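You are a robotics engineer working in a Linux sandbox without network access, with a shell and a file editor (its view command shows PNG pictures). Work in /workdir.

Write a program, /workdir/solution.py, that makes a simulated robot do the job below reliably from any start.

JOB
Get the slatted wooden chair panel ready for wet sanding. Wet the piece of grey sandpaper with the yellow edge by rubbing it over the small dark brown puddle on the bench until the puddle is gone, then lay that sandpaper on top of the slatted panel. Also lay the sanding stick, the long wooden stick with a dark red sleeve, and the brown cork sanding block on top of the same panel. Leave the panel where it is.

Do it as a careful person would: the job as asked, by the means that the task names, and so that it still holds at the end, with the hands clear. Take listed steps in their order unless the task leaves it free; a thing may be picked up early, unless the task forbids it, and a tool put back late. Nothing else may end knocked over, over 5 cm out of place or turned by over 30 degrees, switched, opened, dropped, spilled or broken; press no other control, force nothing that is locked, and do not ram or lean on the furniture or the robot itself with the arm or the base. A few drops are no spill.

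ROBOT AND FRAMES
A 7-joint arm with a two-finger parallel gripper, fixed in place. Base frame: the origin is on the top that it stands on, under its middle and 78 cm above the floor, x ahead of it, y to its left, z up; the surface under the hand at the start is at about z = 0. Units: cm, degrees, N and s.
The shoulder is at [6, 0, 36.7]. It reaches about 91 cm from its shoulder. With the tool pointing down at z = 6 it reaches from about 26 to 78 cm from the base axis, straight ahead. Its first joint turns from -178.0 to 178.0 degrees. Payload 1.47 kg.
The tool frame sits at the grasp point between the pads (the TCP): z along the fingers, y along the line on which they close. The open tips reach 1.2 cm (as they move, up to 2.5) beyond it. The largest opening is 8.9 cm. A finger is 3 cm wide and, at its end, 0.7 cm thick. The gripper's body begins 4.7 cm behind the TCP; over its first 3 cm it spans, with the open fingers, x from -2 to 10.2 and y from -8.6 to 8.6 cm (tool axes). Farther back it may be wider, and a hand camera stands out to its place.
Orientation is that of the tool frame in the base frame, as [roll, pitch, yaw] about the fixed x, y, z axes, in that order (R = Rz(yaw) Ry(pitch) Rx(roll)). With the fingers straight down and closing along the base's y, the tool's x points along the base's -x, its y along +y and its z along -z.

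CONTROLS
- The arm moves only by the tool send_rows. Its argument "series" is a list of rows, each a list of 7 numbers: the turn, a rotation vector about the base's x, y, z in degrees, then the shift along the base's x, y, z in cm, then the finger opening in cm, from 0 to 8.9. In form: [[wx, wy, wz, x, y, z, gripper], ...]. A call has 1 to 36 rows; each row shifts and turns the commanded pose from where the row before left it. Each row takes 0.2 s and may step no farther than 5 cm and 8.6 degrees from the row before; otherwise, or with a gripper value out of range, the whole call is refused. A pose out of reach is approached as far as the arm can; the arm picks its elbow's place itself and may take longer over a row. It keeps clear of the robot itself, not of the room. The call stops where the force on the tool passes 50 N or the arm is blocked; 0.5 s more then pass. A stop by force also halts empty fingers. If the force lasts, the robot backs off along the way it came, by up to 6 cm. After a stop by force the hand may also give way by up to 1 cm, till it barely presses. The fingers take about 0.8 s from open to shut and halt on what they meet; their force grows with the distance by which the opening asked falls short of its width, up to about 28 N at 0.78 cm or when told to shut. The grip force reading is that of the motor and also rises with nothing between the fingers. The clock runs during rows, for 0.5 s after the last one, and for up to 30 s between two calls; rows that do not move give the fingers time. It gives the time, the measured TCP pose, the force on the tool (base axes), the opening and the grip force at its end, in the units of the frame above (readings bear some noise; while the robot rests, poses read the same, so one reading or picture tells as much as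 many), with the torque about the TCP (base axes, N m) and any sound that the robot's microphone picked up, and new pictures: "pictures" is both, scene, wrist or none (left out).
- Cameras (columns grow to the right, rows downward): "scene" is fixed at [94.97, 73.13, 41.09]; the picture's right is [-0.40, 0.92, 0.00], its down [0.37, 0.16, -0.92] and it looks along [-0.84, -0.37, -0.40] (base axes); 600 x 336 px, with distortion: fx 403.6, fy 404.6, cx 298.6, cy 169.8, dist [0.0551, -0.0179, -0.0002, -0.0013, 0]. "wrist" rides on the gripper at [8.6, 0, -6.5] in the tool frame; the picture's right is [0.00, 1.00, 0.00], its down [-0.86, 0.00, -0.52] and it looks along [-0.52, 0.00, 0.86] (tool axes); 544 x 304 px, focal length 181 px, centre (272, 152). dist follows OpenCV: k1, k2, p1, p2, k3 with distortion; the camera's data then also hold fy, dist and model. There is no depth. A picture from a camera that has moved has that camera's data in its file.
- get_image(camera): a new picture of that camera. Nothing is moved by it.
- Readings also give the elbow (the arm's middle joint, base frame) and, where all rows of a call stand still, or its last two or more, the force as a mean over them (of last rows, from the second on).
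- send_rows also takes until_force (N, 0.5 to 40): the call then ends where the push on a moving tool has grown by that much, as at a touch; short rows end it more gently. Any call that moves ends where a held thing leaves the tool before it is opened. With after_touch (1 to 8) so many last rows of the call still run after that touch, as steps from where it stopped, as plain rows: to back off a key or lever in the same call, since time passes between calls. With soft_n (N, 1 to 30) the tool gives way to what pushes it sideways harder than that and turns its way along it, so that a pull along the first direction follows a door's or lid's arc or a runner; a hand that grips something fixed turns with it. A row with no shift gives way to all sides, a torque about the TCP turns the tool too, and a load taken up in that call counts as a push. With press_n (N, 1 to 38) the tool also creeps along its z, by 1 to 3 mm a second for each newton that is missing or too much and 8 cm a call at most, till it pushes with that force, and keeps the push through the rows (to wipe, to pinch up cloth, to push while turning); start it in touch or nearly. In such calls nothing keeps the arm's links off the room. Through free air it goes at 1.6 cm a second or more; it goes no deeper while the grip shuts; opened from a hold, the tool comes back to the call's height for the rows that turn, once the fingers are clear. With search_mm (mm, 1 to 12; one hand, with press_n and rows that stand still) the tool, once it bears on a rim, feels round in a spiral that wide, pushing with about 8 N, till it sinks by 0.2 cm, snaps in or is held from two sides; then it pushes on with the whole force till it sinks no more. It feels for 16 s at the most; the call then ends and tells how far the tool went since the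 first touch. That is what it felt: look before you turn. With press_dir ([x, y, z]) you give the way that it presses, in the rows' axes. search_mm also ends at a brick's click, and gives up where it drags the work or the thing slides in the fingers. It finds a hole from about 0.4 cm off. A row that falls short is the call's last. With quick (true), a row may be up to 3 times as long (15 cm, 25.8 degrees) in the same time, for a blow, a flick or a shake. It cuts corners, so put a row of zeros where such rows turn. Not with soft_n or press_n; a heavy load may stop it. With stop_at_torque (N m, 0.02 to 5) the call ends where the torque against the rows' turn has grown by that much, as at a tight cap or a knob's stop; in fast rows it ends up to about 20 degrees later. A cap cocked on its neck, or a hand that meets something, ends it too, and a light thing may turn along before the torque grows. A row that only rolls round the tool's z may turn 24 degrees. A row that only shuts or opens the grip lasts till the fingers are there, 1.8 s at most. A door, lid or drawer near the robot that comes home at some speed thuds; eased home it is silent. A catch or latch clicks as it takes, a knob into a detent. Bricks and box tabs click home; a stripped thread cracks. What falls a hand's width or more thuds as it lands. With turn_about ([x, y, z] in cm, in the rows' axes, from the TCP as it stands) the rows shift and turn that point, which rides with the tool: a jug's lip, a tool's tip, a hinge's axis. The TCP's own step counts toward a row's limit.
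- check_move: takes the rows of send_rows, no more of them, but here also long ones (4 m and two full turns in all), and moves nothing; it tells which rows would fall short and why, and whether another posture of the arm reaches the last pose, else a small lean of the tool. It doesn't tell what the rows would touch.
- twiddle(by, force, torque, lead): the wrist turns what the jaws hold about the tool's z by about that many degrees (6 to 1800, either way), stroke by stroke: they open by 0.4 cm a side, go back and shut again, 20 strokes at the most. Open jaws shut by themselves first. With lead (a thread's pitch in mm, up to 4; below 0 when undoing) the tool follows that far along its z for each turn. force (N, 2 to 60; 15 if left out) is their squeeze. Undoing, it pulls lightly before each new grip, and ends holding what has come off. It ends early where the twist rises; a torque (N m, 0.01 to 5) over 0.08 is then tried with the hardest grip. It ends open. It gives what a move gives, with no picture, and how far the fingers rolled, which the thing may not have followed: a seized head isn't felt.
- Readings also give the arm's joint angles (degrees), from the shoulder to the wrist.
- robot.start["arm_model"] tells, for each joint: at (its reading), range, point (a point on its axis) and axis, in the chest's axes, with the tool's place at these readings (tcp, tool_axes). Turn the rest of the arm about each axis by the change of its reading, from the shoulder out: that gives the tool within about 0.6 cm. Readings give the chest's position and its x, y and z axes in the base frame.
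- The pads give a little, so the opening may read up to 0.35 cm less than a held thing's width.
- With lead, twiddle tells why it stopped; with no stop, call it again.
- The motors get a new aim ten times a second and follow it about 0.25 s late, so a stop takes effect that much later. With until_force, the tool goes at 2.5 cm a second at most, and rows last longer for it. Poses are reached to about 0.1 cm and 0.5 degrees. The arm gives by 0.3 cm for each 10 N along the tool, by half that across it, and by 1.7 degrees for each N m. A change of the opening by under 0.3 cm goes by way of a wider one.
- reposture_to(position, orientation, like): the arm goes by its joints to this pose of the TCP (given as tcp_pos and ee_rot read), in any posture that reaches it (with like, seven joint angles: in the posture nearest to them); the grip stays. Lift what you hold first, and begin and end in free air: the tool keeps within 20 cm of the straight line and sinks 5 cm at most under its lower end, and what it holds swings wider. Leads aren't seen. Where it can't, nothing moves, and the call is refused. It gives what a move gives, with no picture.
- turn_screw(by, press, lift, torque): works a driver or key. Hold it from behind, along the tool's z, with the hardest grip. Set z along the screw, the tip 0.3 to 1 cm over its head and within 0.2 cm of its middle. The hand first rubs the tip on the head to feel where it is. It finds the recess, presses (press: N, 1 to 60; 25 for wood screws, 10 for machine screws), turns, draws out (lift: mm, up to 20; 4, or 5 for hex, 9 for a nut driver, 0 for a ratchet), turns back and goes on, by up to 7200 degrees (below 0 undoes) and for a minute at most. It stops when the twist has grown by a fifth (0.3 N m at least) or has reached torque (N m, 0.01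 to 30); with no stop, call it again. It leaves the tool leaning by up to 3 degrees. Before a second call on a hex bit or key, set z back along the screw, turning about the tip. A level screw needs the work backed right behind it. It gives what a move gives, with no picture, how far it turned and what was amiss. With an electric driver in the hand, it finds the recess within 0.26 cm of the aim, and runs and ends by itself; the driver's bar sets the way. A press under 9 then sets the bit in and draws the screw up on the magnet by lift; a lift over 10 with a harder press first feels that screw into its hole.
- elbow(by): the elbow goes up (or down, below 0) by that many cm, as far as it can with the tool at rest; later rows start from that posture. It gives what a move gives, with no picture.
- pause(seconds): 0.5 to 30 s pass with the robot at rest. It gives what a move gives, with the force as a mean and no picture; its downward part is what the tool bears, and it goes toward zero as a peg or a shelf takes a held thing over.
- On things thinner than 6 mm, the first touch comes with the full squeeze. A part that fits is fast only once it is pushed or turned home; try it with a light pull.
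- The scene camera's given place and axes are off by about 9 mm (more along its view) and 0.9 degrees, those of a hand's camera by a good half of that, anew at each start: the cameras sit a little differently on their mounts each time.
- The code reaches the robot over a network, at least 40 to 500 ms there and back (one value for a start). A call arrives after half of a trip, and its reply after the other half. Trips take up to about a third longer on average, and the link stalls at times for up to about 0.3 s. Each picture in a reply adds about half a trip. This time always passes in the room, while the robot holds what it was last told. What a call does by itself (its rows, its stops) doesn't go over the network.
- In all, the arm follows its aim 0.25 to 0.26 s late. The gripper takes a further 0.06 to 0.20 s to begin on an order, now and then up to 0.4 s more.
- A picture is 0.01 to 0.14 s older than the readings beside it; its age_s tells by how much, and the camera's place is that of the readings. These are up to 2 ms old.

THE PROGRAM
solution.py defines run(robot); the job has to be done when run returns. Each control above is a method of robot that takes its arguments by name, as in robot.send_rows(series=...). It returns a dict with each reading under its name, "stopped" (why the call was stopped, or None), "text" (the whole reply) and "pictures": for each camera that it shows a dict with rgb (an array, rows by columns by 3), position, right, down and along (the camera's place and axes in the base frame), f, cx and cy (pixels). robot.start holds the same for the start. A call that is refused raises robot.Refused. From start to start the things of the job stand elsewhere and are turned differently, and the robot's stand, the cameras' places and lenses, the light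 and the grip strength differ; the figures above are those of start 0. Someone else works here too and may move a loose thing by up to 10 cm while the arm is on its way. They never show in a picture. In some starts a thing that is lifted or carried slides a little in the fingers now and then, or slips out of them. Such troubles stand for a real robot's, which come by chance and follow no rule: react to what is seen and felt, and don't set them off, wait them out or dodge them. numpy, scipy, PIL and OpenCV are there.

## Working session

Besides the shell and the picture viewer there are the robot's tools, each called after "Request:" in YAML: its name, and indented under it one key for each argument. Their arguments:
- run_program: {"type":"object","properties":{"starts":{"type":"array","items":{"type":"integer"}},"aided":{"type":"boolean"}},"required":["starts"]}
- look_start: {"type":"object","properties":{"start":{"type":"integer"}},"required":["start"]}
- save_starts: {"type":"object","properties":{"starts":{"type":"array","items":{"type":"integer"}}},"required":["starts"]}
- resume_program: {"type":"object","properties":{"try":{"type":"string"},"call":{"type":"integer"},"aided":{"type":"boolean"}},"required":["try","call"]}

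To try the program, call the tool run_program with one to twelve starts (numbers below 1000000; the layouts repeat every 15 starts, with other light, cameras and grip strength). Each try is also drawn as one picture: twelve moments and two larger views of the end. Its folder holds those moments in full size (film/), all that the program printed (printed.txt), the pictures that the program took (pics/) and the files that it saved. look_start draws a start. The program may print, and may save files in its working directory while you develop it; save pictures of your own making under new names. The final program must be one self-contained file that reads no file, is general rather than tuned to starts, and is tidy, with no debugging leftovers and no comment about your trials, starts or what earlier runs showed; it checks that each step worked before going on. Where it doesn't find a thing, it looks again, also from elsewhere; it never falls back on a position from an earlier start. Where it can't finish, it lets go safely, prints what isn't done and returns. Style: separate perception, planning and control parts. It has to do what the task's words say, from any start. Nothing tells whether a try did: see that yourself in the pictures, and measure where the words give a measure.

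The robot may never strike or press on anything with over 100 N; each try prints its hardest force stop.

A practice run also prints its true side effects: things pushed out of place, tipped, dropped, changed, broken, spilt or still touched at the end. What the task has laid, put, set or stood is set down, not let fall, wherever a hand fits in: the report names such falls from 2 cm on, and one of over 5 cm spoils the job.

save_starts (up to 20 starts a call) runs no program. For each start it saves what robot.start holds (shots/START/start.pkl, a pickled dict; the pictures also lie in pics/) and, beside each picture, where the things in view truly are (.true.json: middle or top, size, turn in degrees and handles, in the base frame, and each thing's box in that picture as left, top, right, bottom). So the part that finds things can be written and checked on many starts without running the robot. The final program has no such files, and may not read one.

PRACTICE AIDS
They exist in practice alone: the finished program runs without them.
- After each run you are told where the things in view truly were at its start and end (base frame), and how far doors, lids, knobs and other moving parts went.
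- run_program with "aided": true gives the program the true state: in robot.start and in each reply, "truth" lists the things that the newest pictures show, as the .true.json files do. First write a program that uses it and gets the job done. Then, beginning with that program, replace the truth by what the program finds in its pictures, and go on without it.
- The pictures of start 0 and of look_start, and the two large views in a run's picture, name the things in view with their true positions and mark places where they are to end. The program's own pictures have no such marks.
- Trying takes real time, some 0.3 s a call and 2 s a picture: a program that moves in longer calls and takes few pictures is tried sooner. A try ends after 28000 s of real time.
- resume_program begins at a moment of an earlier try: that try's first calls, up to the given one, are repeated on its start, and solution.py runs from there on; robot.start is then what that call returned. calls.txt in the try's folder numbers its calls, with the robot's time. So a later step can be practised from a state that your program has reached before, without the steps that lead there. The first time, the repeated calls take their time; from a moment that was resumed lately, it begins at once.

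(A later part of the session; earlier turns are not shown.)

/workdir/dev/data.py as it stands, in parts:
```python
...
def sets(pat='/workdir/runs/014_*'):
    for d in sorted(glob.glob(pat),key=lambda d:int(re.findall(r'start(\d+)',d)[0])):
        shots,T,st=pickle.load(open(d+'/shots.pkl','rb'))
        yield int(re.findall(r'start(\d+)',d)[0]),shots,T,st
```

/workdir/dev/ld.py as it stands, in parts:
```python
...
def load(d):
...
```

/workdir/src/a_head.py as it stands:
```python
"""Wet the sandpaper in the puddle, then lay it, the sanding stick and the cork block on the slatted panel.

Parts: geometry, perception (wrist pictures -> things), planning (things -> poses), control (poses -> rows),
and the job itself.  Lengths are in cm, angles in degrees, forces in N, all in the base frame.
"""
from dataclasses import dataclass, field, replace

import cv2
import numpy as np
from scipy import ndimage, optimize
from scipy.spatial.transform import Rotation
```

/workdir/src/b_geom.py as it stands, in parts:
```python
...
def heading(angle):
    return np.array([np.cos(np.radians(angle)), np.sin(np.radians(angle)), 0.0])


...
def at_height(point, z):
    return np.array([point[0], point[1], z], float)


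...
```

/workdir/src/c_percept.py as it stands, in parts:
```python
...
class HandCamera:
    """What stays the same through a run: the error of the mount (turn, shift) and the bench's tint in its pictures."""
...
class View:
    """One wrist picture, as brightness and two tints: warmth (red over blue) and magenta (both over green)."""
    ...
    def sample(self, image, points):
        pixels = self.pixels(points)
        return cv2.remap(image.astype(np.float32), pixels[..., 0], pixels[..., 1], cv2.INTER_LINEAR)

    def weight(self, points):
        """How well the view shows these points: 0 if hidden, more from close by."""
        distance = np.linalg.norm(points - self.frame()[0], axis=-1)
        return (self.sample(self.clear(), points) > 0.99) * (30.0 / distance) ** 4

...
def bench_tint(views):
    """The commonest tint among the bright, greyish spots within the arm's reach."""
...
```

```bash
cd /workdir; cat dev/yh.py; cat dev/y4.py; cat dev/y3.py; cat dev/res.py; cat dev/mont.py; cat dev/ortho.py; cat dev/t1.py; ls runs/016_start0 runs/016_start0/pics | head -60
```

```text
import pickle, os, re
SITE=np.array([51.9,52.0,0.]); YAW=bearing(SITE); U=heading(YAW); V=heading(YAW+90); DOWN=[0,0,-1]
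class X:
    def __init__(s,robot,tilt=17):
        s.robot=robot; s.arm=Arm(robot); s.shots=[]; s.tilt=tilt; s.z0=0.0
    def at(s,u,v,z,tilt=None,dyaw=0):
        return tips_at(SITE+U*u+V*v+UP*(z+s.z0),YAW+dyaw,U*(s.tilt if tilt is None else tilt),0)
    def go(s,*pts,step=0.35,**k):
        s.arm.follow([s.at(*p) for p in pts],step=step,**k)
    def shot(s,tag):
        s.arm.grip([s.arm.opening],pictures='wrist'); r=s.arm.reply
        s.shots.append((tag,r['pictures']['wrist'],r['width']))
        pickle.dump(s.shots,open('shots.pkl','wb'))
    def look(s,tag):
        a=s.arm; a.move(a.aim.moved(UP*4),step=1.5); z0=s.z0; s.z0=0; a.move(s.at(-20,0,22,31),settle=2); s.z0=z0; s.shot(tag)
    def wait(s,t): s.arm.pause(t)
    def pinch(s,inward=1.5,opening=4.5,dyaw=0,tilt=17):
        a=s.arm; a.reposture(s.at(-20,0,22,31)); a.opening=0.0; s.look('bare')
        c=np.array([49,63.6,0]); d=bearing(c); a.opening=opening
        p=tips_at(c-heading(d)*inward,d+dyaw,heading(d)*tilt,opening)
        a.move(p.moved(UP*2)); a.touch_down(3,3)
        a.grip([opening]*2+list(np.arange(opening-1,0,-1)),press_n=7,press_dir=DOWN); a.grip([0]*6,press_n=7,press_dir=DOWN)
        a.move(a.aim.moved(UP*3-heading(d)*1.5),step=1.5)
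    def down(s,u,v,z=0.25):
        s.go((u,v,3),step=3.5); s.go((u,v,z),step=0.6)
    def rub(s,pts,F,step=0.8):
        s.down(*pts[0],0.05); a=s.arm
        a.follow([a.aim.moved(U*(u-pts[0][0])+V*(v-pts[0][1])) for u,v in pts[1:]],step=step,press_n=F,press_dir=DOWN)
    def loose(s,pts,step=0.35,z=0.35,opening=1.0,wait=0):
        s.arm.grip([opening]*2); s.go((*pts[0],z))
        if wait: s.wait(wait)
        s.go(*[(u,v,z) for u,v in pts[1:]],step=step)
    def regrip(s,tag,rise=-0.15):
        a=s.arm; a.move(a.aim.moved(UP*rise)); a.grip([0]*3); s.look(tag)
def lanes(us,v,end=(0,0)):
    pts=[]
    for k,u in enumerate(us): pts+=[(u,v*(-1)**k),(u,-v*(-1)**k)]
    return pts+[end]
def lanes_u(vs,u0,u1,end=(0,0)):
    pts=[]
    for k,v in enumerate(vs): pts+=[(u0,v),(u1,v)][::(-1)**k]
    return pts+[end]
def spiral(r0,r1,turns,c=(0,0)):
    ts=np.linspace(0,1,8*turns+1); return [(c[0]+(r0+(r1-r0)*t)*np.cos(2*np.pi*turns*t),c[1]+(r0+(r1-r0)*t)*np.sin(2*np.pi*turns*t)) for t in ts]
def run(robot):
    key=int(round(robot.start['pictures']['scene']['f']*1000))
    m=re.findall(r'start(\d+)',os.getcwd()); k=(int(m[0])//15) if m else key
    x=X(robot); f=VARIANTS[k%len(VARIANTS)]; open('variant.txt','w').write(f.__name__+' '+os.getcwd()); f(x)
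def again(x):
    x.down(0,8); x.loose([(0,8),(0,-10)],0.16); x.regrip('again')
def A(x):
    x.pinch(); x.rub([(0,0)]+lanes([0,-1.5,1.5],2.5),2); x.loose([(0,0),(0,-3),(0,4),(0,0)],wait=3); x.wait(3); x.go((0,-10,0.35)); x.regrip('P2'); again(x)
def B(x):
    x.pinch(); x.rub([(0,0)]+lanes([0,-1.5,1.5],2.5),2); x.loose([(0,0),(0,5)],wait=3); x.go((0,-10,0.35),step=0.12); x.regrip('rubcreep'); again(x)
def C(x):
    x.pinch(); x.rub([(-.5,0)]+lanes([-.5,-.5],2,(-.5,3)),1); x.loose([(-.5,3),(-.5,6)]); x.go((-.5,-10,0.35),step=0.08); x.regrip('short'); again(x)
VARIANTS=[A,B,C]
US=[-1.5,0.5,-2.5,1.5,-1.5,0,-1]
def A(x):
    x.pinch()
    for k,u in enumerate(US):
        x.down(u,8); x.loose([(u,8),(u,-10)],0.2); x.regrip('L.2'); x.wait(10)
def B(x):
    x.pinch()
    for k,u in enumerate(US):
        x.down(u,8,0.4); x.go((u,-10,0.4),step=0.2); x.look('G.2'); x.wait(10)
def C(x):
    x.pinch()
    for k,u in enumerate(US):
        x.down(u,8); x.loose([(u,8),(u,-10)],0.3 if k==0 else 1.2); x.regrip('Lfast'); x.wait(10)
def D(x):
    x.pinch()
    for k,u in enumerate(US):
        x.down(u,8,0.2); x.loose([(u,8),(u,-10)],0.25,z=0.2,opening=1.0 if k==0 else 3.0); x.regrip('Lwide',-0.1); x.wait(10)
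VARIANTS=[A,B,C,D]
exec(open('/workdir/dev/ld.py').read())
rows=[]
for d in sys.argv[1:]:
    D,cam,V,T,W,panel=load(d)
    site=D['puddle']; pts=grid(site,11,0.08,0)
    vs=[View(D['bare'],cam,8.9)]+[V[k] for k in sorted(V) if any('wipe' in w for w in W[k])][:3]
    while len(vs)<4: vs.append(None)
    best=sorted([k for k in V if k>max([j for j in V if any('wipe' in w for w in W[j])])],key=lambda k:-V[k].weight(site[None,None])[0,0])[:2]
    vs+= [V[k] for k in best]
    ims=[(v.sample(v.picture['rgb'],pts)[::-1,:,::-1].clip(0,255).astype(np.uint8).copy() if v else np.zeros(pts.shape,np.uint8)) for v in vs]
    cv2.putText(ims[0],d,(4,14),0,0.45,(0,0,255),1)
    rows.append(np.hstack(ims))
cv2.imwrite('/workdir/tmp/a.png',np.vstack(rows))
import sys,cv2,numpy as np,glob
out,cols,scale=sys.argv[1],int(sys.argv[2]),float(sys.argv[3])
fs=sys.argv[4:]
ims=[]
for f in fs:
    im=cv2.imread(f); im=cv2.resize(im,None,fx=scale,fy=scale,interpolation=cv2.INTER_CUBIC if scale>1 else cv2.INTER_AREA)
    p=f.split('/'); cv2.putText(im,(p[-3] if len(p)>2 else '')+' '+p[-1][:-4],(4,14),0,0.45,(0,255,255),1); ims.append(im)
H=max(i.shape[0] for i in ims); W=max(i.shape[1] for i in ims)
rows=(len(ims)+cols-1)//cols
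M=np.zeros((rows*H,cols*W,3),np.uint8)
for k,im in enumerate(ims): M[k//cols*H:k//cols*H+im.shape[0],k%cols*W:k%cols*W+im.shape[1]]=im
cv2.imwrite(out,M)
import numpy as np, cv2, json, sys
def load(f):
    p=json.load(open(f[:-4]+'.json')); p={k:(np.array(v) if isinstance(v,list) else v) for k,v in p.items()}
    p['rgb']=cv2.imread(f)[:,:,::-1].copy(); return p
def proj(p,X):
    d=X-p['position']; z=d@p['along']; x=d@p['right']/z; y=d@p['down']/z
    if 'dist' in p:
        k1,k2,p1,p2,k3=p['dist']; r=x*x+y*y; g=1+k1*r+k2*r*r+k3*r**3
        x,y=x*g+2*p1*x*y+p2*(r+2*x*x),y*g+p1*(r+2*y*y)+2*p2*x*y
    return np.stack([np.where(z>0,p['cx']+p['f']*x,-9),p['cy']+p.get('fy',p['f'])*y],-1)
def ortho(p,c,half,res,z=0):
    g=np.arange(-half,half,res); X,Y=np.meshgrid(c[0]+g,c[1]-g)
    uv=proj(p,np.stack([X,Y,np.full_like(X,z)],-1)).astype(np.float32)
    return cv2.remap(p['rgb'],uv[...,0],uv[...,1],cv2.INTER_CUBIC)
if __name__=='__main__':
    out,cols,x,y,half,res=sys.argv[1],int(sys.argv[2]),*map(float,sys.argv[3:7])
    ims=[]
    for f in sys.argv[7:]:
        im=ortho(load(f),(x,y),half,res)[:,:,::-1].copy(); q=f.split('/'); cv2.putText(im,q[-3]+' '+q[-1][:-4],(4,14),0,0.45,(0,0,255),1); ims.append(im)
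    while len(ims)%cols: ims.append(ims[0]*0)
    cv2.imwrite(out,np.vstack([np.hstack(ims[i:i+cols]) for i in range(0,len(ims),cols)]))
import sys,time; sys.path.insert(0,'/workdir/dev')
from data import *
exec(''.join(open('/workdir/src/'+f).read() for f in ['a_head.py','b_geom.py','c_percept.py']))
def err(s,t,per=180):
    if s is None: return '   NONE            '
    return '%.2f(%+.1f %+.1f %+3.0f)'%(s.score,*(s.pos[:2]-t['centre'][:2]),wrap(s.yaw-t.get('yaw',s.yaw),per))
ims=[]
for n,shots,T,st in sets(sys.argv[1] if len(sys.argv)>1 else '/workdir/runs/014_*'):
    t0=time.time()
    cam=HandCamera(); V=[View(s[1],cam,8.9) for s in shots]; S=V[:3]
    cam.bench_tint=bench_tint(S); c=at_height(SHOULDER,0)
    P=find(S,PANEL,c,75)
    cam.mount=fit_mount(S+[View(st['wrist'],cam,8.9)],P); P=find(S,PANEL,P.pos,3)
    onp=lambda p:P.covers(p,31.5,17.7)
    r=[find(S,sh,c,92,onp) for sh in (PAPER,STICK,BLOCK)]
    pud=find(V[3:4],PUDDLE,r[0].pos,25,onp)
    r2=[find([v],sh,x.pos,12,onp) if x else None for v,sh,x in zip(V[3:],(PAPER,STICK,BLOCK),r)]
    N=['grey sandpaper','sanding stick','sanding block']
    print('%2d'%n,cam.bench_tint.round(2),err(P,T['slatted chair panel']),*[err(x,T[k]) for x,k in zip(r,N)],'|',*[err(x,T[k]) for x,k in zip(r2,N)],'%.2f'%pud.score if pud else None,'%.0fs'%(time.time()-t0))
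    print('      ',cam.mount.round(2))
    ims.append(V[5].picture['rgb'][:,:,::-1]*(0.5+0.5*V[5].clear()[...,None]))
cv2.imwrite('/workdir/tmp/a.png',np.vstack([np.hstack(ims[i:i+3]) for i in range(0,6,3)]))
runs/016_start0:
calls.txt
dump.pkl
film
film.png
log.txt
pics
printed.txt
solution.py

runs/016_start0/pics:
000_scene.json
000_scene.png
000_wrist.json
000_wrist.png
004_wrist.json
004_wrist.png
006_wrist.json
006_wrist.png
009_wrist.json
009_wrist.png
011_wrist.json
011_wrist.png
014_wrist.json
014_wrist.png
017_wrist.json
017_wrist.png
019_wrist.json
019_wrist.png
022_wrist.json
022_wrist.png
024_wrist.json
024_wrist.png
027_wrist.json
027_wrist.png
063_scene.json
063_scene.png
063_wrist.json
063_wrist.png
086_scene.json
086_scene.png
086_wrist.json
086_wrist.png
095_wrist.json
095_wrist.png
098_wrist.json
098_wrist.png
100_wrist.json
100_wrist.png
113_wrist.json
113_wrist.png
115_wrist.json
115_wrist.png
117_wrist.json
117_wrist.png
130_wrist.json
130_wrist.png
132_wrist.json
132_wrist.png
135_wrist.json
```

```bash
cd /workdir; cat runs/016_start4/printed.txt; cat runs/016_start4/log.txt | cut -c1-220; cat shots/0/*/*.true.json 2>/dev/null | head -50; ls shots/0
```

```text
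last look sandpaper (array([0., 0.]), 0, 0.73)
left 0.082 width 0.15
left 0.057 width 0.18
left 0.023 width 0.16
last look sanding stick (array([ 1.22, -0.01]), 1, 0.75)
sanding stick width 2.82 20.6
lifted [0.4, -0.4, -0.2] [0.03, -0.04, 0.04]
set down True -0.05722557505166126 2.82
last look sanding block (array([ 0.6, -0.1]), 0, 0.82)
sanding block width 0.01 15.8
last look sanding block (array([ 0.32, -0.11]), 0, 0.82)
sanding block width 6.22 20.9
lifted [-0.5, 0.3, -0.3] [-0.01, -0.04, 0.02]
slipped sanding block time_s: 281.9
tcp_pos: [40.28, 28.6, 6.92]
ee_rot: [179.6, -0.4, 27.4]
contact_force: [-0.9, 1.6, -1.1]
moment: [-0.12, -0.13, -0.02]
width: 0.0
grip_force: 16.5
joint angles: [52.8, 26.4, -11.3, 133.1, 12.7, 21.1, 3.5]
elbow: [17.14, 13.58, 60.74]
joints allow a turn about the tool's z of: [210.0, -230.0]
chest position: [0.0, 0.01, 36.7]
chest axes: [[1.0, 0.0001, 0.0], [-0.0001, 1.0, 0.0], [0.0, 0.0, 1.0]]
stopped in row 13: the held thing left the tool; the commanded pose is now the measured one
last look sanding block (array([-0.35, -0.01]), 0, 0.77)
sanding block width 6.19 20.8
slipped sanding block time_s: 300.2
tcp_pos: [45.1, 23.34, 7.06]
ee_rot: [179.9, -0.1, -2.2]
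contact_force: [0.2, -0.8, 0.1]
moment: [-0.02, -0.01, 0.01]
width: 0.0
grip_force: 15.5
joint angles: [45.3, 27.5, -12.9, 130.9, 15.1, 23.0, 22.1]
elbow: [19.45, 11.87, 60.52]
joints allow a turn about the tool's z of: [190.0, -250.0]
chest position: [0.0, 0.01, 36.7]
chest axes: [[1.0, 0.0, 0.0], [0.0, 1.0, 0.0], [0.0, 0.0, 1.0]]
stopped in row 4: the held thing left the tool; the commanded pose is now the measured one
last look sanding block (array([-0.15, -0.  ]), 0, 0.77)
sanding block width 6.22 21.4
lifted [0.3, 0.1, 0.1] [0.0, 0.0, 0.02]
set down True -0.060833264451424895 6.22
Done.
1 t2.9 _run_code/survey/reposture p[15.92, 40.79, 37.98] F[0.3, -0.5, 0.0] w8.87 g0.1   
2 t7.9 survey/sweep/look p[32.8, -31.9, 37.87] F[-0.8, -0.6, -0.1] w8.87 g0.1   
3 t8.9 sweep/look/grip p[32.85, -31.87, 37.87] F[0.0, 1.5, -0.9] w8.87 g0.1   paper[59.0, 63.6, 0.2] stick[46.2, 50.7, 1.4]y-80 t0 block[49.0, 23.3, 1.5]y-46 t0
4 t11.3 survey/sweep/look p[46.57, -10.82, 37.91] F[0.8, 0.4, -0.5] w8.87 g0.1   
5 t12.3 sweep/look/grip p[46.57, -10.8, 37.9] F[0.6, -0.4, -0.7] w8.87 g0.0   paper[59.0, 63.6, 0.2] stick[46.2, 50.7, 1.4]y-80 t0 block[49.0, 23.3, 1.5]y-46 t0
6 t14.7 survey/sweep/look p[45.32, 14.42, 38.0] F[0.3, -0.4, -0.5] w8.87 g0.0   
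7 t15.7 sweep/look/grip p[45.32, 14.39, 37.99] F[0.1, -0.5, -0.2] w8.87 g0.2   paper[59.0, 63.6, 0.2] stick[46.2, 50.7, 1.4]y-80 t0 block[49.0, 23.3, 1.5]y-46 t0
8 t18.1 survey/sweep/look p[29.88, 34.34, 38.12] F[0.0, 0.3, 0.3] w8.87 g0.1   
9 t19.1 sweep/look/grip p[29.91, 34.3, 38.12] F[-0.2, -0.7, -0.1] w8.87 g0.1   paper[59.0, 63.6, 0.2] stick[46.2, 50.7, 1.4]y-80 t0 block[49.0, 23.3, 1.5]y-46 t0
10 t21.5 survey/sweep/look p[6.14, 41.74, 38.16] F[0.2, -0.3, 0.4] w8.87 g0.0   
11 t22.5 sweep/look/grip p[6.21, 41.66, 38.15] F[0.1, -0.4, -0.2] w8.87 g0.1   paper[59.0, 63.6, 0.2] stick[46.2, 50.7, 1.4]y-80 t0 block[49.0, 23.3, 1.5]y-46 t0
12 t39.1 find_puddle/locate/look p[52.15, 54.94, 17.96] F[-0.4, 0.0, -0.3] w8.87 g0.1   
13 t40.1 locate/look/grip p[52.11, 54.95, 17.96] F[0.0, -0.1, -0.4] w8.87 g0.0   paper[59.0, 63.6, 0.2] stick[46.2, 50.7, 1.4]y-80 t0 block[49.0, 23.3, 1.5]y-46 t0
14 t41.5 _run_code/find_puddle/look p[51.94, 55.29, 20.03] F[0.2, 0.6, -1.2] w8.87 g0.2   
15 t42.5 find_puddle/look/grip p[51.96, 55.28, 20.02] F[-0.3, 0.2, -0.2] w8.87 g0.0   paper[59.0, 63.6, 0.2] stick[46.2, 50.7, 1.4]y-80 t0 block[49.0, 23.3, 1.5]y-46 t0
16 t44.3 _run_code/find_puddle/look p[56.36, 46.61, 13.89] F[-0.1, -0.2, 0.1] w8.87 g0.0   
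17 t45.3 find_puddle/look/grip p[56.45, 46.67, 13.88] F[0.0, 0.7, 0.0] w8.87 g0.0   paper[59.0, 63.6, 0.2] stick[46.2, 50.7, 1.4]y-80 t0 block[49.0, 23.3, 1.5]y-46 t0
18 t47.0 pinch_sheet/locate/look p[51.91, 55.38, 17.96] F[-0.3, -0.8, 0.1] w8.87 g0.1   
19 t47.9 locate/look/grip p[51.93, 55.33, 18.01] F[-0.1, -0.3, -1.1] w8.87 g0.0   paper[59.0, 63.6, 0.2] stick[46.2, 50.7, 1.4]y-80 t0 block[49.0, 23.3, 1.5]y-46 t0
20 t49.9 pinch_sheet/still_there/look p[55.43, 59.34, 9.62] F[-0.6, -0.3, 0.4] w4.48 g0.0   
21 t50.8 still_there/look/grip p[55.43, 59.34, 9.65] F[0.3, 0.5, 0.6] w4.48 g0.0   paper[59.0, 63.6, 0.2] stick[46.2, 50.7, 1.4]y-80 t0 block[49.0, 23.3, 1.5]y-46 t0
22 t52.4 _run_code/pinch_sheet/move p[57.85, 62.33, 4.86] F[-0.2, -0.2, -0.1] w4.48 g0.1   
23 t54.8 pinch_sheet/touch_down/move p[57.84, 62.41, 2.9] F[1.0, -0.3, 0.6] w4.48 g0.0 stopped in row 9: the force on the tool changed by as much as was asked; the commanded pos  
24 t59.0 _run_code/pinch_sheet/grip p[57.98, 62.52, 2.95] F[0.9, -0.1, 6.3] w0.18 g12.9   
25 t60.5 pinch_sheet/squeeze/grip p[58.02, 62.55, 2.95] F[-1.8, -1.2, 9.1] w0.16 g20.8   
26 t61.8 _run_code/pinch_sheet/move p[56.89, 61.27, 5.2] F[-0.3, -0.2, 0.6] w0.16 g21.1   
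27 t63.7 wipe_puddle/lower_sheet/carry p[61.88, 51.42, 3.67] F[-0.4, -0.4, -0.8] w0.16 g21.0   
28 t65.4 lower_sheet/touch_down/move p[61.64, 51.43, 2.98] F[-0.4, -0.2, 1.6] w0.16 g20.9 stopped in row 5: the force on the tool changed by as much as was asked; the commanded pos  
29 t66.8 firm_again/squeeze/grip p[61.64, 51.43, 2.99] F[0.2, 0.1, 1.1] w0.16 g21.0   
30 t74.7 _run_code/wipe_puddle/carry p[62.11, 50.9, 2.98] F[0.5, -0.2, 1.7] w0.16 g21.0   
31 t75.6 _run_code/wipe_puddle/carry p[61.73, 51.48, 2.95] F[0.2, 0.3, 2.7] w0.16 g21.2   
32 t77.0 wipe_puddle/soak/grip p[61.77, 51.47, 2.98] F[0.0, -0.3, 3.0] w0.99 g0.3   
33 t77.9 wipe_puddle/soak/move p[61.72, 51.4, 3.14] F[-0.5, -0.3, 0.6] w0.99 g0.1   
34 t81.6 wipe_puddle/soak/pause p[61.75, 51.43, 3.19] F[-0.3, 0.0, -0.6] w0.99 g0.0   
35 t89.6 _run_code/wipe_puddle/soak p[60.54, 52.8, 3.28] F[-0.6, -0.8, -0.9] w0.99 g0.1   
36 t91.3 _run_code/wipe_puddle/soak p[61.81, 51.63, 3.2] F[-0.6, 0.6, 0.9] w0.99 g0.1   
37 t95.0 wipe_puddle/soak/pause p[61.82, 51.62, 3.2] F[0.3, 0.3, -0.7] w0.99 g0.1   
38 t100.8 wipe_puddle/soak/move p[67.54, 45.39, 3.18] F[-0.9, 0.0, -0.3] w0.99 g0.1   
39 t101.8 wipe_puddle/soak/move p[67.53, 45.39, 3.05] F[0.6, -0.3, 0.2] w0.99 g0.0   
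40 t103.5 soak/squeeze/grip p[67.54, 45.38, 3.08] F[0.7, 0.9, 0.9] w0.15 g20.6   
41 t104.8 soak/squeeze/grip p[67.54, 45.38, 3.07] F[1.0, -0.5, 1.2] w0.15 g21.1   
42 t106.8 _run_code/wipe_puddle/carry p[67.78, 42.22, 8.1] F[-1.1, -0.6, 0.0] w0.15 g21.1   paper[68.5, 43.6, 5.5] stick[46.2, 50.7, 1.4]y-80 t0 block[49.0, 23.3, 1.5]y-46 t0
43 t109.3 wipe_puddle/lower_sheet/carry p[61.13, 54.76, 4.35] F[-0.8, -0.3, -0.7] w0.15 g20.6   
44 t111.5 lower_sheet/touch_down/move p[61.16, 54.71, 3.03] F[1.5, 0.5, 0.3] w0.15 g20.9 stopped in row 7: the force on the tool changed by as much as was asked; the commanded pos  
45 t112.8 firm_again/squeeze/grip p[61.15, 54.7, 3.02] F[0.7, -0.7, 1.8] w0.15 g20.3   
46 t114.1 wipe_puddle/soak/grip p[61.15, 54.7, 3.03] F[-0.9, 1.2, 1.2] w0.95 g0.0   
47 t115.1 wipe_puddle/soak/move p[61.13, 54.69, 3.3] F[0.0, 0.3, -0.2] w0.97 g0.1   
48 t118.8 wipe_puddle/soak/pause p[61.16, 54.73, 3.35] F[-0.7, 0.0, -0.2] w0.97 g0.1   
49 t126.9 _run_code/wipe_puddle/soak p[60.12, 56.08, 3.35] F[0.1, 0.3, 0.6] w0.97 g0.0   
50 t128.7 _run_code/wipe_puddle/soak p[61.24, 54.89, 3.26] F[0.1, 0.4, 0.1] w0.97 g0.1   
51 t132.4 wipe_puddle/soak/pause p[61.24, 54.88, 3.26] F[0.0, -0.8, -0.6] w0.97 g0.1   
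52 t138.1 wipe_puddle/soak/move p[66.97, 48.67, 3.3] F[0.3, -0.8, -0.7] w0.97 g0.2   
53 t139.1 wipe_puddle/soak/move p[66.98, 48.71, 3.2] F[0.0, -0.1, 0.8] w0.97 g0.1   
54 t145.2 soak/squeeze/grip p[66.98, 48.71, 3.23] F[0.5, 0.5, 0.2] w0.18 g6.0   
55 t146.6 soak/squeeze/grip p[66.98, 48.71, 3.23] F[-1.0, -0.5, 0.8] w0.18 g6.5   
56 t147.9 soak/squeeze/grip p[66.98, 48.71, 3.23] F[0.7, 1.0, 0.3] w0.18 g5.8   
57 t149.2 soak/squeeze/grip p[66.98, 48.71, 3.23] F[-0.4, -0.3, -0.6] w0.18 g6.0   
58 t150.6 soak/squeeze/grip p[66.98, 48.71, 3.23] F[0.4, 0.3, 0.4] w0.18 g5.4   
59 t151.9 soak/squeeze/grip p[66.98, 48.71, 3.23] F[-0.2, -0.4, 0.1] w0.18 g6.0   
60 t154.2 _run_code/wipe_puddle/carry p[67.98, 42.28, 8.19] F[0.0, 0.0, 0.1] w0.18 g5.6   paper[68.7, 43.6, 5.4] stick[46.2, 50.7, 1.4]y-80 t0 block[49.0, 23.3, 1.5]y-46 t0
61 t156.4 wipe_puddle/lower_sheet/carry p[63.89, 51.41, 4.49] F[0.3, -0.1, 0.0] w0.18 g5.7   
62 t158.6 lower_sheet/touch_down/move p[63.77, 51.46, 3.05] F[0.2, 0.0, 0.6] w0.18 g5.4 stopped in row 7: the force on the tool changed by as much as was asked; the commanded pos  
63 t159.9 firm_again/squeeze/grip p[63.77, 51.46, 3.06] F[0.1, 0.3, 0.7] w0.18 g5.8   
64 t161.2 firm_again/squeeze/grip p[63.77, 51.46, 3.06] F[0.7, 0.1, 1.1] w0.18 g5.4   
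65 t162.6 firm_again/squeeze/grip p[63.77, 51.46, 3.06] F[0.1, 0.1, -0.1] w0.18 g5.8   
66 t163.9 firm_again/squeeze/grip p[63.77, 51.46, 3.06] F[0.9, 0.7, 1.0] w0.18 g6.0   
67 t165.2 firm_again/squeeze/grip p[63.77, 51.46, 3.06] F[0.2, -0.1, 0.6] w0.18 g5.8   
68 t166.6 firm_again/squeeze/grip p[63.77, 51.46, 3.06] F[0.5, 0.2, 2.1] w0.18 g6.5   
69 t167.9 wipe_puddle/soak/grip p[63.7, 51.37, 3.05] F[-0.8, 0.3, 1.0] w0.98 g0.0   
70 t168.9 wipe_puddle/soak/move p[63.76, 51.46, 3.4] F[-0.3, 0.6, -0.3] w0.98 g0.0   
71 t172.6 wipe_puddle/soak/pause p[63.76, 51.45, 3.37] F[0.5, 0.3, 0.3] w0.98 g0.0   
72 t180.6 _run_code/wipe_puddle/soak p[62.74, 52.88, 3.33] F[0.2, -0.9, 0.6] w0.98 g0.2   
73 t182.3 _run_code/wipe_puddle/soak p[63.83, 51.58, 3.34] F[0.6, 0.7, 0.6] w0.98 g0.1   
74 t186.0 wipe_puddle/soak/pause p[63.8, 51.59, 3.33] F[-0.5, 0.1, 0.3] w0.98 g0.0   
75 t191.8 wipe_puddle/soak/move p[69.59, 45.35, 3.38] F[-0.1, 0.6, -0.3] w0.98 g0.1   
76 t192.7 wipe_puddle/soak/move p[69.61, 45.38, 3.18] F[0.5, -0.1, 0.5] w0.98 g0.1   
77 t194.4 soak/squeeze/grip p[69.61, 45.37, 3.21] F[0.9, -0.2, 0.9] w0.16 g20.9   
78 t195.8 soak/squeeze/grip p[69.61, 45.37, 3.2] F[1.4, 0.5, 0.5] w0.16 g20.8   
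79 t197.7 _run_code/wipe_puddle/carry p[67.79, 42.37, 8.25] F[-1.2, 0.0, -1.2] w0.16 g20.9   paper[68.4, 43.6, 5.6] stick[46.2, 50.7, 1.4]y-80 t0 block[49.0, 23.3, 1.5]y-46 t0
80 t198.9 _run_code/lay_sheet/carry p[67.83, 42.25, 9.26] F[-0.1, 0.8, -0.7] w0.16 g20.9   
81 t203.8 lay_sheet/lower_sheet/carry p[11.46, 51.85, 6.98] F[-0.1, 0.1, -0.5] w0.16 g20.5   
82 t205.9 lower_sheet/touch_down/move p[11.29, 51.89, 5.74] F[-0.4, -0.3, 1.3] w0.16 g20.7 stopped in row 7: the force on the tool changed by as much as was asked; the commanded pos  
83 t207.2 firm_again/squeeze/grip p[11.29, 51.89, 5.76] F[-0.2, -0.4, 0.8] w0.16 g19.9   
84 t210.0 _run_code/lay_sheet/grip p[11.29, 51.88, 5.77] F[-0.3, -0.3, 0.2] w4.0 g0.0   
85 t211.7 _run_code/lay_sheet/move p[11.34, 51.84, 10.76] F[0.7, -0.4, -1.3] w4.0 g0.1   
86 t213.3 _run_module_as_main/_run_code/look p[10.68, 45.07, 18.4] F[-0.1, -0.2, 0.2] w8.88 g0.0   
87 t214.2 _run_code/look/grip p[10.67, 45.11, 18.39] F[1.1, 0.2, 0.1] w8.88 g0.1   paper[12.4, 53.0, 3.3] stick[46.2, 50.7, 1.4]y-80 t0 block[49.0, 23.3, 1.5]y-46 t0
88 t216.9 pick/locate/look p[41.61, 44.24, 18.07] F[-0.5, 0.6, 0.4] w8.88 g0.1   
89 t217.8 locate/look/grip p[41.55, 44.25, 18.03] F[-0.4, 0.2, 0.4] w8.88 g0.1   paper[12.4, 53.0, 3.3] stick[46.2, 50.7, 1.4]y-80 t0 block[49.0, 23.3, 1.5]y-46 t0
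90 t221.5 pick/still_there/look p[46.47, 50.4, 11.82] F[-0.1, -1.0, -0.4] w4.54 g0.1   
91 t222.5 still_there/look/grip p[46.46, 50.41, 11.85] F[-0.3, 0.5, 0.6] w4.54 g0.1   paper[12.4, 53.0, 3.3] stick[46.2, 50.7, 1.4]y-80 t0 block[49.0, 23.3, 1.5]y-46 t0
92 t224.3 _run_code/pick/move p[46.53, 50.4, 6.28] F[0.0, -0.7, 0.5] w4.54 g0.1   
93 t226.5 pick/touch_down/move p[46.38, 50.26, 2.82] F[0.5, 0.7, -0.2] w4.54 g0.1   
94 t228.2 pick/squeeze/grip p[46.38, 50.24, 2.83] F[0.0, 0.2, 0.1] w2.82 g20.7   
95 t229.6 pick/squeeze/grip p[46.38, 50.24, 2.83] F[-0.5, 0.2, 0.3] w2.82 g20.6   
96 t230.9 _run_code/lay/carry p[46.36, 50.25, 7.33] F[0.4, -0.4, -0.2] w2.82 g20.5   
97 t233.8 _run_code/lay/carry p[21.98, 45.7, 7.42] F[-0.3, 0.6, -0.8] w2.82 g21.2   
98 t236.3 lay/touch_down/move p[22.05, 45.77, 5.52] F[-0.9, 0.1, 0.4] w2.82 g21.1 stopped in row 9: the force on the tool changed by as much as was asked; the commanded pos  
99 t238.4 _run_code/lay/grip p[22.04, 45.78, 5.53] F[-0.3, -0.4, -0.3] w4.43 g0.0   
100 t240.0 _run_code/lay/move p[22.06, 45.57, 10.5] F[-0.5, 1.0, -1.1] w4.43 g0.2   
101 t241.7 _run_module_as_main/_run_code/look p[20.39, 40.99, 18.95] F[-0.1, -0.6, 0.4] w8.84 g0.1   
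102 t242.7 _run_code/look/grip p[20.38, 41.0, 18.94] F[0.3, 0.6, -0.1] w8.84 g0.1   paper[12.4, 53.0, 3.3] stick[22.0, 46.2, 4.1]y-89 t0 block[49.0, 23.3, 1.5]y-46 t0
103 t245.3 pick/locate/look p[44.16, 20.67, 18.83] F[-0.8, 0.7, -0.4] w8.84 g0.0   
104 t246.3 locate/look/grip p[44.16, 20.72, 18.83] F[-0.1, 0.1, 0.8] w8.84 g0.2   paper[12.4, 53.0, 3.3] stick[22.0, 46.2, 4.1]y-89 t0 block[49.0, 23.3, 1.5]y-46 t0
105 t249.4 pick/still_there/look p[48.9, 23.14, 11.56] F[0.5, -0.9, 0.3] w7.96 g0.1   
106 t250.4 still_there/look/grip p[48.92, 23.11, 11.49] F[0.1, 0.3, 0.3] w7.96 g0.1   paper[12.4, 53.0, 3.3] stick[22.0, 46.2, 4.1]y-89 t0 block[49.0, 23.3, 1.5]y-46 t0
107 t251.8 _run_code/pick/move p[48.86, 22.91, 5.97] F[0.6, -0.2, -0.2] w7.96 g0.1   
108 t254.0 pick/touch_down/move p[48.84, 23.1, 2.39] F[0.2, 0.1, -0.2] w7.96 g0.0   
109 t256.1 pick/squeeze/grip p[48.78, 23.12, 2.45] F[0.0, 0.0, 1.7] w0.01 g15.6   
110 t257.5 pick/squeeze/grip p[48.79, 23.14, 2.45] F[-0.2, -0.6, 1.3] w0.01 g15.8   
111 t259.4 _run_code/pick/grip p[48.79, 23.13, 2.42] F[0.4, -0.1, 0.5] w7.98 g0.0   
112 t262.9 pick/locate/look p[44.35, 20.61, 18.75] F[-0.4, -0.1, 0.0] w8.88 g0.1   
113 t263.9 locate/look/grip p[44.36, 20.66, 18.77] F[-0.6, 0.1, -0.4] w8.88 g0.0   paper[12.4, 53.0, 3.3] stick[22.0, 46.2, 4.1]y-89 t0 block[52.2, 16.2, 1.5]y-44 t0
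114 t266.2 pick/locate/look p[49.18, 7.32, 26.62] F[-0.1, -0.4, 0.5] w8.88 g0.1   
115 t267.1 locate/look/grip p[49.18, 7.35, 26.61] F[0.2, 0.1, 1.1] w8.88 g0.1   paper[12.4, 53.0, 3.3] stick[22.0, 46.2, 4.1]y-89 t0 block[52.2, 16.2, 1.5]y-44 t0
116 t269.9 pick/still_there/look p[51.94, 16.17, 11.52] F[-0.5, 0.8, -1.0] w7.98 g0.2   
117 t270.8 still_there/look/grip p[51.94, 16.15, 11.54] F[-0.3, 0.1, -0.2] w7.98 g0.0   paper[12.4, 53.0, 3.3] stick[22.0, 46.2, 4.1]y-89 t0 block[52.2, 16.2, 1.5]y-44 t0
118 t272.2 _run_code/pick/move p[52.14, 16.08, 5.95] F[-0.5, -0.3, 0.0] w7.98 g0.1   
119 t274.3 pick/touch_down/move p[51.82, 16.1, 2.39] F[1.1, -0.5, -0.5] w7.98 g0.1   
120 t276.0 pick/squeeze/grip p[51.82, 16.13, 2.43] F[0.7, 0.4, 0.2] w6.22 g20.6   
121 t277.4 pick/squeeze/grip p[51.82, 16.13, 2.43] F[-1.4, -1.2, 0.0] w6.22 g20.9   
122 t278.7 _run_code/lay/carry p[51.9, 16.22, 6.7] F[-0.5, 0.3, -0.3] w6.22 g20.9   
123 t281.9 _run_code/lay/carry p[40.28, 28.6, 6.92] F[-0.9, 1.6, -1.1] w0.0 g16.5 stopped in row 13: the held thing left the tool; the commanded pose is now the measured on  
124 t283.9 pick/locate/look p[38.28, 26.35, 19.57] F[0.1, -0.2, 0.7] w8.86 g0.0   
125 t284.8 locate/look/grip p[38.27, 26.32, 19.53] F[0.4, 0.0, 0.6] w8.86 g0.1   paper[12.4, 53.0, 3.3] stick[22.0, 46.2, 4.1]y-89 t0 block[45.4, 23.5, 1.5]y-2 t0
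126 t286.9 pick/locate/look p[46.1, 15.07, 27.36] F[0.8, -0.4, 0.7] w8.86 g0.0   
127 t287.9 locate/look/grip p[46.1, 15.07, 27.37] F[0.1, -0.6, 0.2] w8.86 g0.1   paper[12.4, 53.0, 3.3] stick[22.0, 46.2, 4.1]y-89 t0 block[45.4, 23.5, 1.5]y-2 t0
128 t290.2 pick/still_there/look p[45.11, 23.2, 11.6] F[-0.3, -0.3, 0.6] w7.95 g0.1   
129 t291.1 still_there/look/grip p[45.11, 23.18, 11.62] F[-0.2, 0.4, -0.1] w7.95 g0.0   paper[12.4, 53.0, 3.3] stick[22.0, 46.2, 4.1]y-89 t0 block[45.4, 23.5, 1.5]y-2 t0
130 t292.4 _run_code/pick/move p[45.23, 23.36, 5.99] F[0.1, 0.6, 1.1] w7.95 g0.0   
131 t294.6 pick/touch_down/move p[45.17, 23.24, 2.46] F[1.0, 0.8, -0.5] w7.95 g0.0   
132 t296.5 pick/squeeze/grip p[45.16, 23.24, 2.48] F[0.1, 0.3, 0.4] w6.19 g21.5   
133 t297.9 pick/squeeze/grip p[45.16, 23.24, 2.48] F[0.1, -0.8, 0.4] w6.19 g20.8   
134 t300.2 _run_code/lay/carry p[45.1, 23.34, 7.06] F[0.2, -0.8, 0.1] w0.0 g15.5 stopped in row 4: the held thing left the tool; the commanded pose is now the measured one  
135 t302.4 pick/locate/look p[41.92, 21.47, 19.27] F[0.9, -0.4, 0.1] w8.88 g0.1   
136 t303.3 locate/look/grip p[41.93, 21.49, 19.26] F[0.1, 0.0, 0.0] w8.88 g0.1   paper[12.4, 53.0, 3.3] stick[22.0, 46.2, 4.1]y-89 t0 block[45.2, 23.2, 1.5]y-2 t0
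137 t305.4 pick/still_there/look p[44.83, 23.22, 11.47] F[-0.3, -0.3, -0.9] w8.02 g0.1   
138 t306.4 still_there/look/grip p[44.83, 23.23, 11.5] F[0.3, 0.3, 0.4] w8.02 g0.1   paper[12.4, 53.0, 3.3] stick[22.0, 46.2, 4.1]y-89 t0 block[45.2, 23.2, 1.5]y-2 t0
139 t307.7 _run_code/pick/move p[44.81, 23.25, 5.89] F[0.4, -1.2, 0.2] w8.02 g0.1   
140 t309.8 pick/touch_down/move p[44.86, 23.06, 2.38] F[-0.2, 0.5, -0.2] w8.02 g0.1   
141 t311.6 pick/squeeze/grip p[44.87, 23.1, 2.4] F[0.2, -0.1, -0.2] w6.22 g20.3   
142 t312.9 pick/squeeze/grip p[44.87, 23.1, 2.4] F[0.4, 0.0, 0.7] w6.22 g21.4   
143 t314.5 _run_code/lay/carry p[44.8, 23.12, 6.89] F[0.3, 0.1, 0.1] w6.22 g20.8   
144 t318.1 _run_code/lay/carry p[30.19, 39.57, 6.88] F[0.0, 1.1, -0.4] w6.22 g20.9   
145 t320.6 lay/touch_down/move p[30.26, 39.55, 5.08] F[0.3, -0.8, 0.1] w6.22 g20.8 stopped in row 9: the force on the tool changed by as much as was asked; the commanded pos  
146 t322.3 _run_code/lay/grip p[30.24, 39.54, 5.07] F[-0.4, 0.8, 0.5] w7.8 g0.1   
147 t323.9 _run_code/lay/move p[30.23, 39.45, 10.1] F[0.0, -0.3, -1.1] w7.8 g0.0   
148 t325.8 _run_module_as_main/_run_code/look p[28.02, 36.09, 18.97] F[-0.8, 0.8, 0.5] w8.93 g0.0   
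149 t326.8 _run_code/look/grip p[28.04, 36.08, 18.94] F[0.3, 0.0, 0.1] w8.93 g0.0   paper[12.4, 53.0, 3.3] stick[22.0, 46.2, 4.1]y-89 t0 block[30.2, 39.9, 4.2]y92 t0
150 t329.4 _run_module_as_main/_run_code/look p[56.39, 46.48, 13.99] F[0.3, 0.7, 0.1] w8.93 g0.0   
151 t330.4 _run_code/look/grip p[56.39, 46.52, 14.02] F[-0.2, 0.7, -0.5] w8.93 g0.0   paper[12.4, 53.0, 3.3] stick[22.0, 46.2, 4.1]y-89 t0 block[30.2, 39.9, 4.2]y92 t0
152 t333.6 _run_module_as_main/_run_code/look p[18.75, 41.73, 35.72] F[-0.4, -0.3, 0.7] w8.93 g0.0   
153 t334.6 _run_code/look/grip p[18.77, 41.74, 35.73] F[0.8, 0.3, 0.5] w8.93 g0.2   paper[12.4, 53.0, 3.3] stick[22.0, 46.2, 4.1]y-89 t0 block[30.2, 39.9, 4.2]y92 t0
{"time_s": 0.0, "things": [{"name": "grey sandpaper", "centre": [49.0, 63.6, 0.2], "corners": [[46.9, 57.9, 1.1], [54.2, 59.6, 0.0], [51.4, 70.0, 0.4], [44.2, 67.3, 0.2]], "top_z": 1.1, "own_corners": [[51.4, 70.0, 0.4], [44.2, 67.3, 0.2], [46.9, 57.9, 1.1], [54.2, 59.6, 0.0]], "lies_open": 1.0, "box": [328, 270, 409, 319]}, {"name": "slatted chair panel", "centre": [10.0, 45.8, 1.4], "size": [62.2, 34.5, 2.7], "yaw": 92.0, "tilt": 0, "foot_top_z": [0.0, 2.7], "box": [188, 125, 482, 234]}, {"name": "sanding stick", "centre": [35.3, 51.8, 1.4], "size": [36.6, 2.8, 2.7], "yaw": -82.0, "tilt": 0, "foot_top_z": [0.0, 2.7], "box": [226, 200, 430, 246]}, {"name": "sanding block", "centre": [39.9, 16.6, 1.5], "size": [11.0, 6.2, 3.0], "yaw": -8.0, "tilt": 0, "foot_top_z": [0.0, 3.0], "box": [121, 175, 187, 216]}]}{"time_s": 0.0, "things": [{"name": "grey sandpaper", "centre": [49.0, 63.6, 0.2], "corners": [[46.9, 57.9, 1.1], [54.2, 59.6, 0.0], [51.4, 70.0, 0.4], [44.2, 67.3, 0.2]], "top_z": 1.1, "own_corners": [[51.4, 70.0, 0.4], [44.2, 67.3, 0.2], [46.9, 57.9, 1.1], [54.2, 59.6, 0.0]], "lies_open":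 1.0, "box": [364, 174, 400, 200]}, {"name": "slatted chair panel", "centre": [10.0, 45.8, 1.4], "size": [62.2, 34.5, 2.7], "yaw": 92.0, "tilt": 0, "foot_top_z": [0.0, 2.7], "box": [110, 0, 534, 105]}, {"name": "sanding stick", "centre": [35.3, 51.8, 1.4], "size": [36.6, 2.8, 2.7], "yaw": -82.0, "tilt": 0, "foot_top_z": [0.0, 2.7], "box": [237, 122, 444, 159]}, {"name": "sanding block", "centre": [39.9, 16.6, 1.5], "size": [11.0, 6.2, 3.0], "yaw": -8.0, "tilt": 0, "foot_top_z": [0.0, 3.0], "box": [131, 132, 180, 187]}]}pics
start.pkl
```

View /workdir/runs/016_start4/film.png

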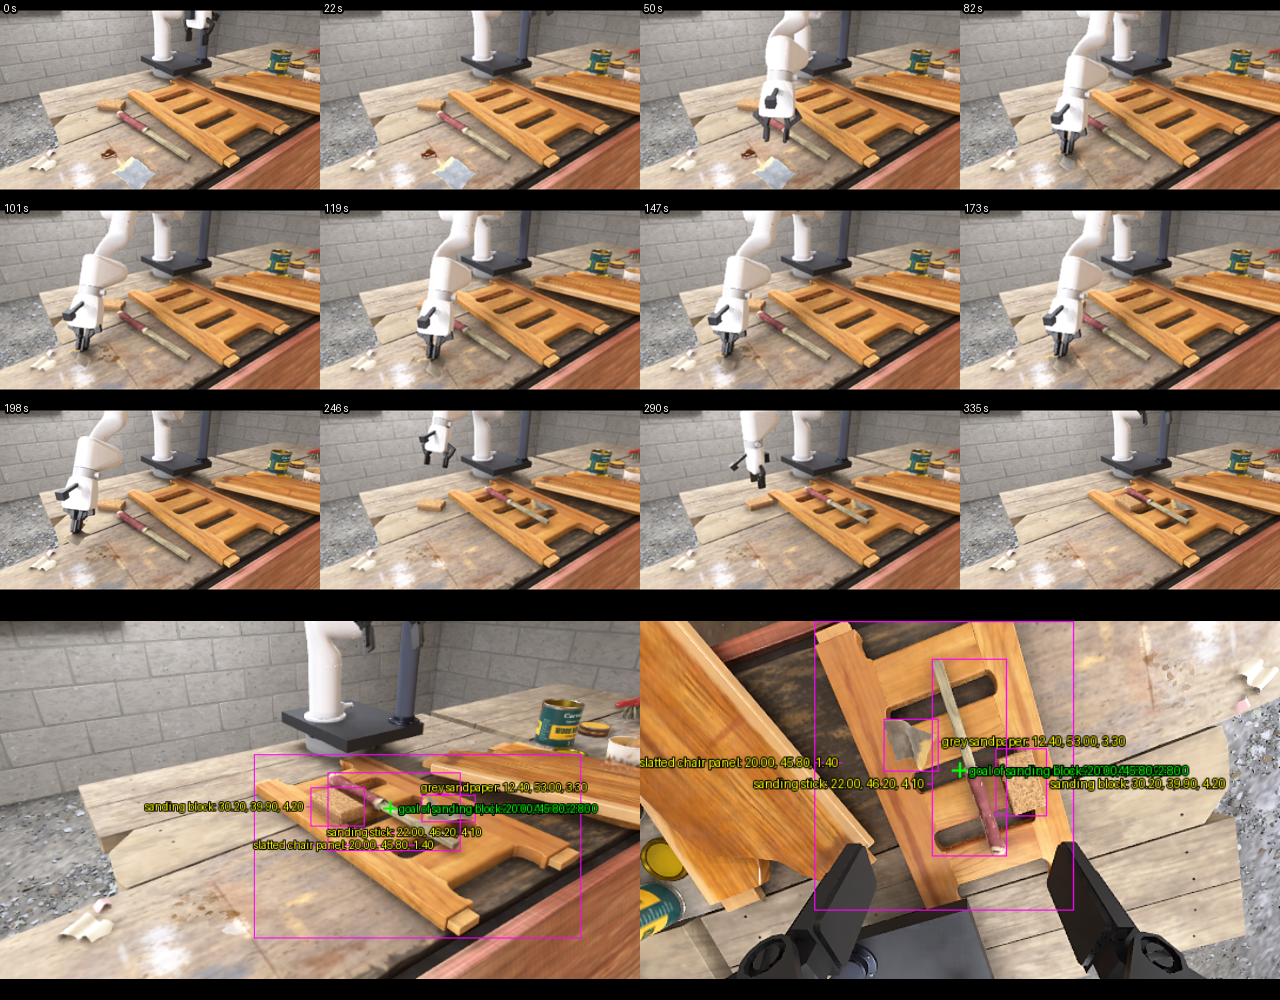

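```bash
cd /workdir; python3 - <<'E'
import json,glob
for s in range(15):
    f=sorted(glob.glob(f'shots/{s}/pics/*scene.true.json'))
    T=json.load(open(f[0]))['things']
    print(s,' | '.join('%s %s y%s'%(t['name'][-6:],t['centre'][:2],t.get('yaw')) for t in T))
E
cat runs/016_start4/printed.txt | tail -5; nproc
```

```text
0 dpaper [49.0, 63.6] yNone |  panel [10.0, 45.8] y92.0 |  stick [35.3, 51.8] y-82.0 |  block [39.9, 16.6] y-8.0
1 dpaper [49.0, 63.6] yNone |  panel [10.0, 45.8] y92.0 |  stick [36.2, 50.7] y-80.0 |  block [39.0, 19.6] y-146.0
2 dpaper [54.0, 63.6] yNone |  panel [15.0, 45.8] y92.0 |  stick [37.9, 56.2] y87.0 |  block [41.8, 24.1] y117.0
3 dpaper [54.0, 63.6] yNone |  panel [15.0, 45.8] y92.0 |  stick [40.5, 48.0] y93.0 |  block [42.4, 16.9] y-100.0
4 dpaper [59.0, 63.6] yNone |  panel [20.0, 45.8] y92.0 |  stick [46.2, 50.7] y-80.0 |  block [49.0, 23.3] y-46.0
5 dpaper [59.0, 63.6] yNone |  panel [20.0, 45.8] y92.0 |  stick [48.5, 53.3] y101.0 |  block [52.9, 24.0] y154.0
6 dpaper [54.0, 63.6] yNone |  panel [15.0, 45.8] y92.0 |  stick [41.0, 48.1] y100.0 |  block [40.3, 21.0] y-122.0
7 dpaper [49.0, 63.6] yNone |  panel [10.0, 45.8] y92.0 |  stick [33.6, 50.9] y-85.0 |  block [42.7, 24.6] y69.0
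8 dpaper [62.0, 28.0] yNone |  panel [21.7, 43.0] y47.0 |  stick [48.5, 28.5] y51.0 |  block [24.5, 8.0] y-94.0 |  scrap [58.3, -0.4] yNone |  scrap [63.6, 0.9] yNone
9 dpaper [54.0, 63.6] yNone |  panel [15.0, 45.8] y92.0 |  stick [41.2, 50.7] y-80.0 |  block [38.8, 19.3] y96.0
10 dpaper [49.0, 63.6] yNone |  panel [10.0, 45.8] y92.0 |  stick [32.0, 47.1] y-92.0 |  block [43.1, 20.0] y-119.0
11 dpaper [49.0, 63.6] yNone |  panel [10.0, 45.8] y92.0 |  stick [34.7, 51.6] y90.0 |  block [41.2, 25.5] y-149.0
12 dpaper [54.0, 63.6] yNone |  panel [15.0, 45.8] y92.0 |  stick [41.2, 50.7] y-80.0 |  block [46.0, 21.2] y170.0
13 dpaper [54.0, 63.6] yNone |  panel [15.0, 45.8] y92.0 |  stick [36.2, 32.8] y-90.0 |  block [47.7, 20.9] y37.0
14 dpaper [54.0, 63.6] yNone |  panel [15.0, 45.8] y92.0 |  stick [44.7, 54.5] y-87.0 |  block [43.6, 25.6] y-156.0
last look sanding block (array([-0.15, -0.  ]), 0, 0.77)
sanding block width 6.22 21.4
lifted [0.3, 0.1, 0.1] [0.0, 0.0, 0.02]
set down True -0.060833264451424895 6.22
Done.
2
```

```bash
cd /workdir; cat dev/data.py; cat > dev/t2.py <<'E'
import sys,time; sys.path.insert(0,'/workdir/dev')
from data import *
exec(''.join(open('/workdir/src/'+f).read() for f in ['a_head.py','b_geom.py','c_percept.py']))
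def stats(v,pts,cam):
    w=v.weight(pts)>0
    if w.mean()<0.5: return '      -               '
    t=v.sample(v.tint,pts)[w]-cam.bench_tint; l=v.sample(v.light-np.percentile(v.light,70),pts)[w]
    x=t[:,0]-t[:,1]
    return '%.2f..%.2f m%+.2f l%+.2f'%(*np.percentile(x,[10,90]),np.median(t[:,1]),np.median(l))
def patch(t,z,u0,u1,v0,v1):
    u,v=np.meshgrid(np.linspace(u0,u1,20),np.linspace(v0,v1,20))
    return at_height(t['centre'],z)+u[...,None]*heading(t['yaw'])+v[...,None]*heading(t['yaw']+90)
for n,shots,T,st in sets('/workdir/runs/014_*'):
    cam=HandCamera(); V=[View(s[1],cam,8.9) for s in shots]; S=V[:3]
    cam.bench_tint=bench_tint(S)
    b=patch(T['sanding block'],3,-4.5,4.5,-2.3,2.3); P=T['slatted chair panel']
    p=np.vstack([patch(P,2.7,u-3,u+3,-15,15) for u in (-19,-6.35,6.35,19)])
    print(n,'block',*[stats(v,b,cam)+' |' for v in (V[1],V[2],V[5])],' panel',*[stats(v,p,cam)+' |' for v in (V[2],V[4])])
E
python3 dev/t2.py
```

```text
import pickle,glob,re,sys,numpy as np
def sets(pat='/workdir/runs/014_*'):
    for d in sorted(glob.glob(pat),key=lambda d:int(re.findall(r'start(\d+)',d)[0])):
        shots,T,st=pickle.load(open(d+'/shots.pkl','rb'))
        yield int(re.findall(r'start(\d+)',d)[0]),shots,T,st
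1 block 0.34..0.41 m-0.07 l+0.14 |       -                | 0.31..0.43 m-0.07 l+0.07 |  panel 0.66..0.95 m-0.18 l-0.07 | 0.68..1.00 m-0.19 l-0.16 |
2 block 0.32..0.39 m-0.08 l+0.12 |       -                | 0.28..0.40 m-0.08 l+0.03 |  panel 0.65..0.96 m-0.18 l-0.03 | 0.59..1.03 m-0.20 l-0.13 |
3 block       -                |       -                | 0.32..0.41 m-0.05 l+0.09 |  panel 0.67..0.94 m-0.16 l-0.04 | 0.70..1.00 m-0.20 l-0.13 |
4 block 0.33..0.40 m-0.08 l+0.13 | 0.34..0.41 m-0.07 l+0.16 | 0.27..0.41 m-0.08 l+0.03 |  panel 0.64..0.95 m-0.16 l-0.01 | 0.72..1.02 m-0.22 l-0.15 |
5 block 0.28..0.43 m-0.07 l+0.13 | 0.12..0.44 m-0.07 l+0.15 | 0.31..0.45 m-0.07 l+0.02 |  panel 0.66..0.97 m-0.17 l-0.03 | 0.76..1.03 m-0.22 l-0.15 |
6 block 0.34..0.41 m-0.07 l+0.12 |       -                | 0.30..0.42 m-0.07 l+0.07 |  panel 0.67..0.93 m-0.17 l-0.03 | 0.75..1.03 m-0.22 l-0.14 |
7 block 0.29..0.37 m-0.09 l+0.12 | 0.13..0.37 m-0.08 l+0.15 | 0.25..0.37 m-0.14 l+0.09 |  panel 0.65..0.95 m-0.19 l-0.07 | 0.65..0.97 m-0.18 l-0.17 |
8 block 0.40..0.49 m-0.08 l+0.00 |       -                | 0.37..0.50 m-0.07 l+0.00 |  panel 0.70..0.99 m-0.18 l-0.08 | 0.69..1.03 m-0.18 l-0.03 |
9 block 0.35..0.41 m-0.06 l+0.13 |       -                | 0.32..0.42 m-0.06 l+0.06 |  panel 0.66..0.94 m-0.17 l-0.04 | 0.72..0.99 m-0.20 l-0.13 |
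13 block 0.33..0.44 m-0.06 l+0.12 | 0.34..0.43 m-0.06 l+0.15 | 0.32..0.46 m-0.07 l+0.06 |  panel 0.69..0.96 m-0.18 l-0.04 |       -                |
14 block 0.27..0.44 m-0.07 l+0.13 | 0.12..0.43 m-0.06 l+0.16 | 0.31..0.48 m-0.07 l+0.04 |  panel 0.65..0.94 m-0.18 l+0.00 | 0.77..1.03 m-0.21 l-0.20 |
15 block       -                |       -                | 0.28..0.41 m-0.10 l+0.04 |  panel 0.66..0.95 m-0.19 l-0.06 | 0.67..0.98 m-0.19 l-0.14 |
```

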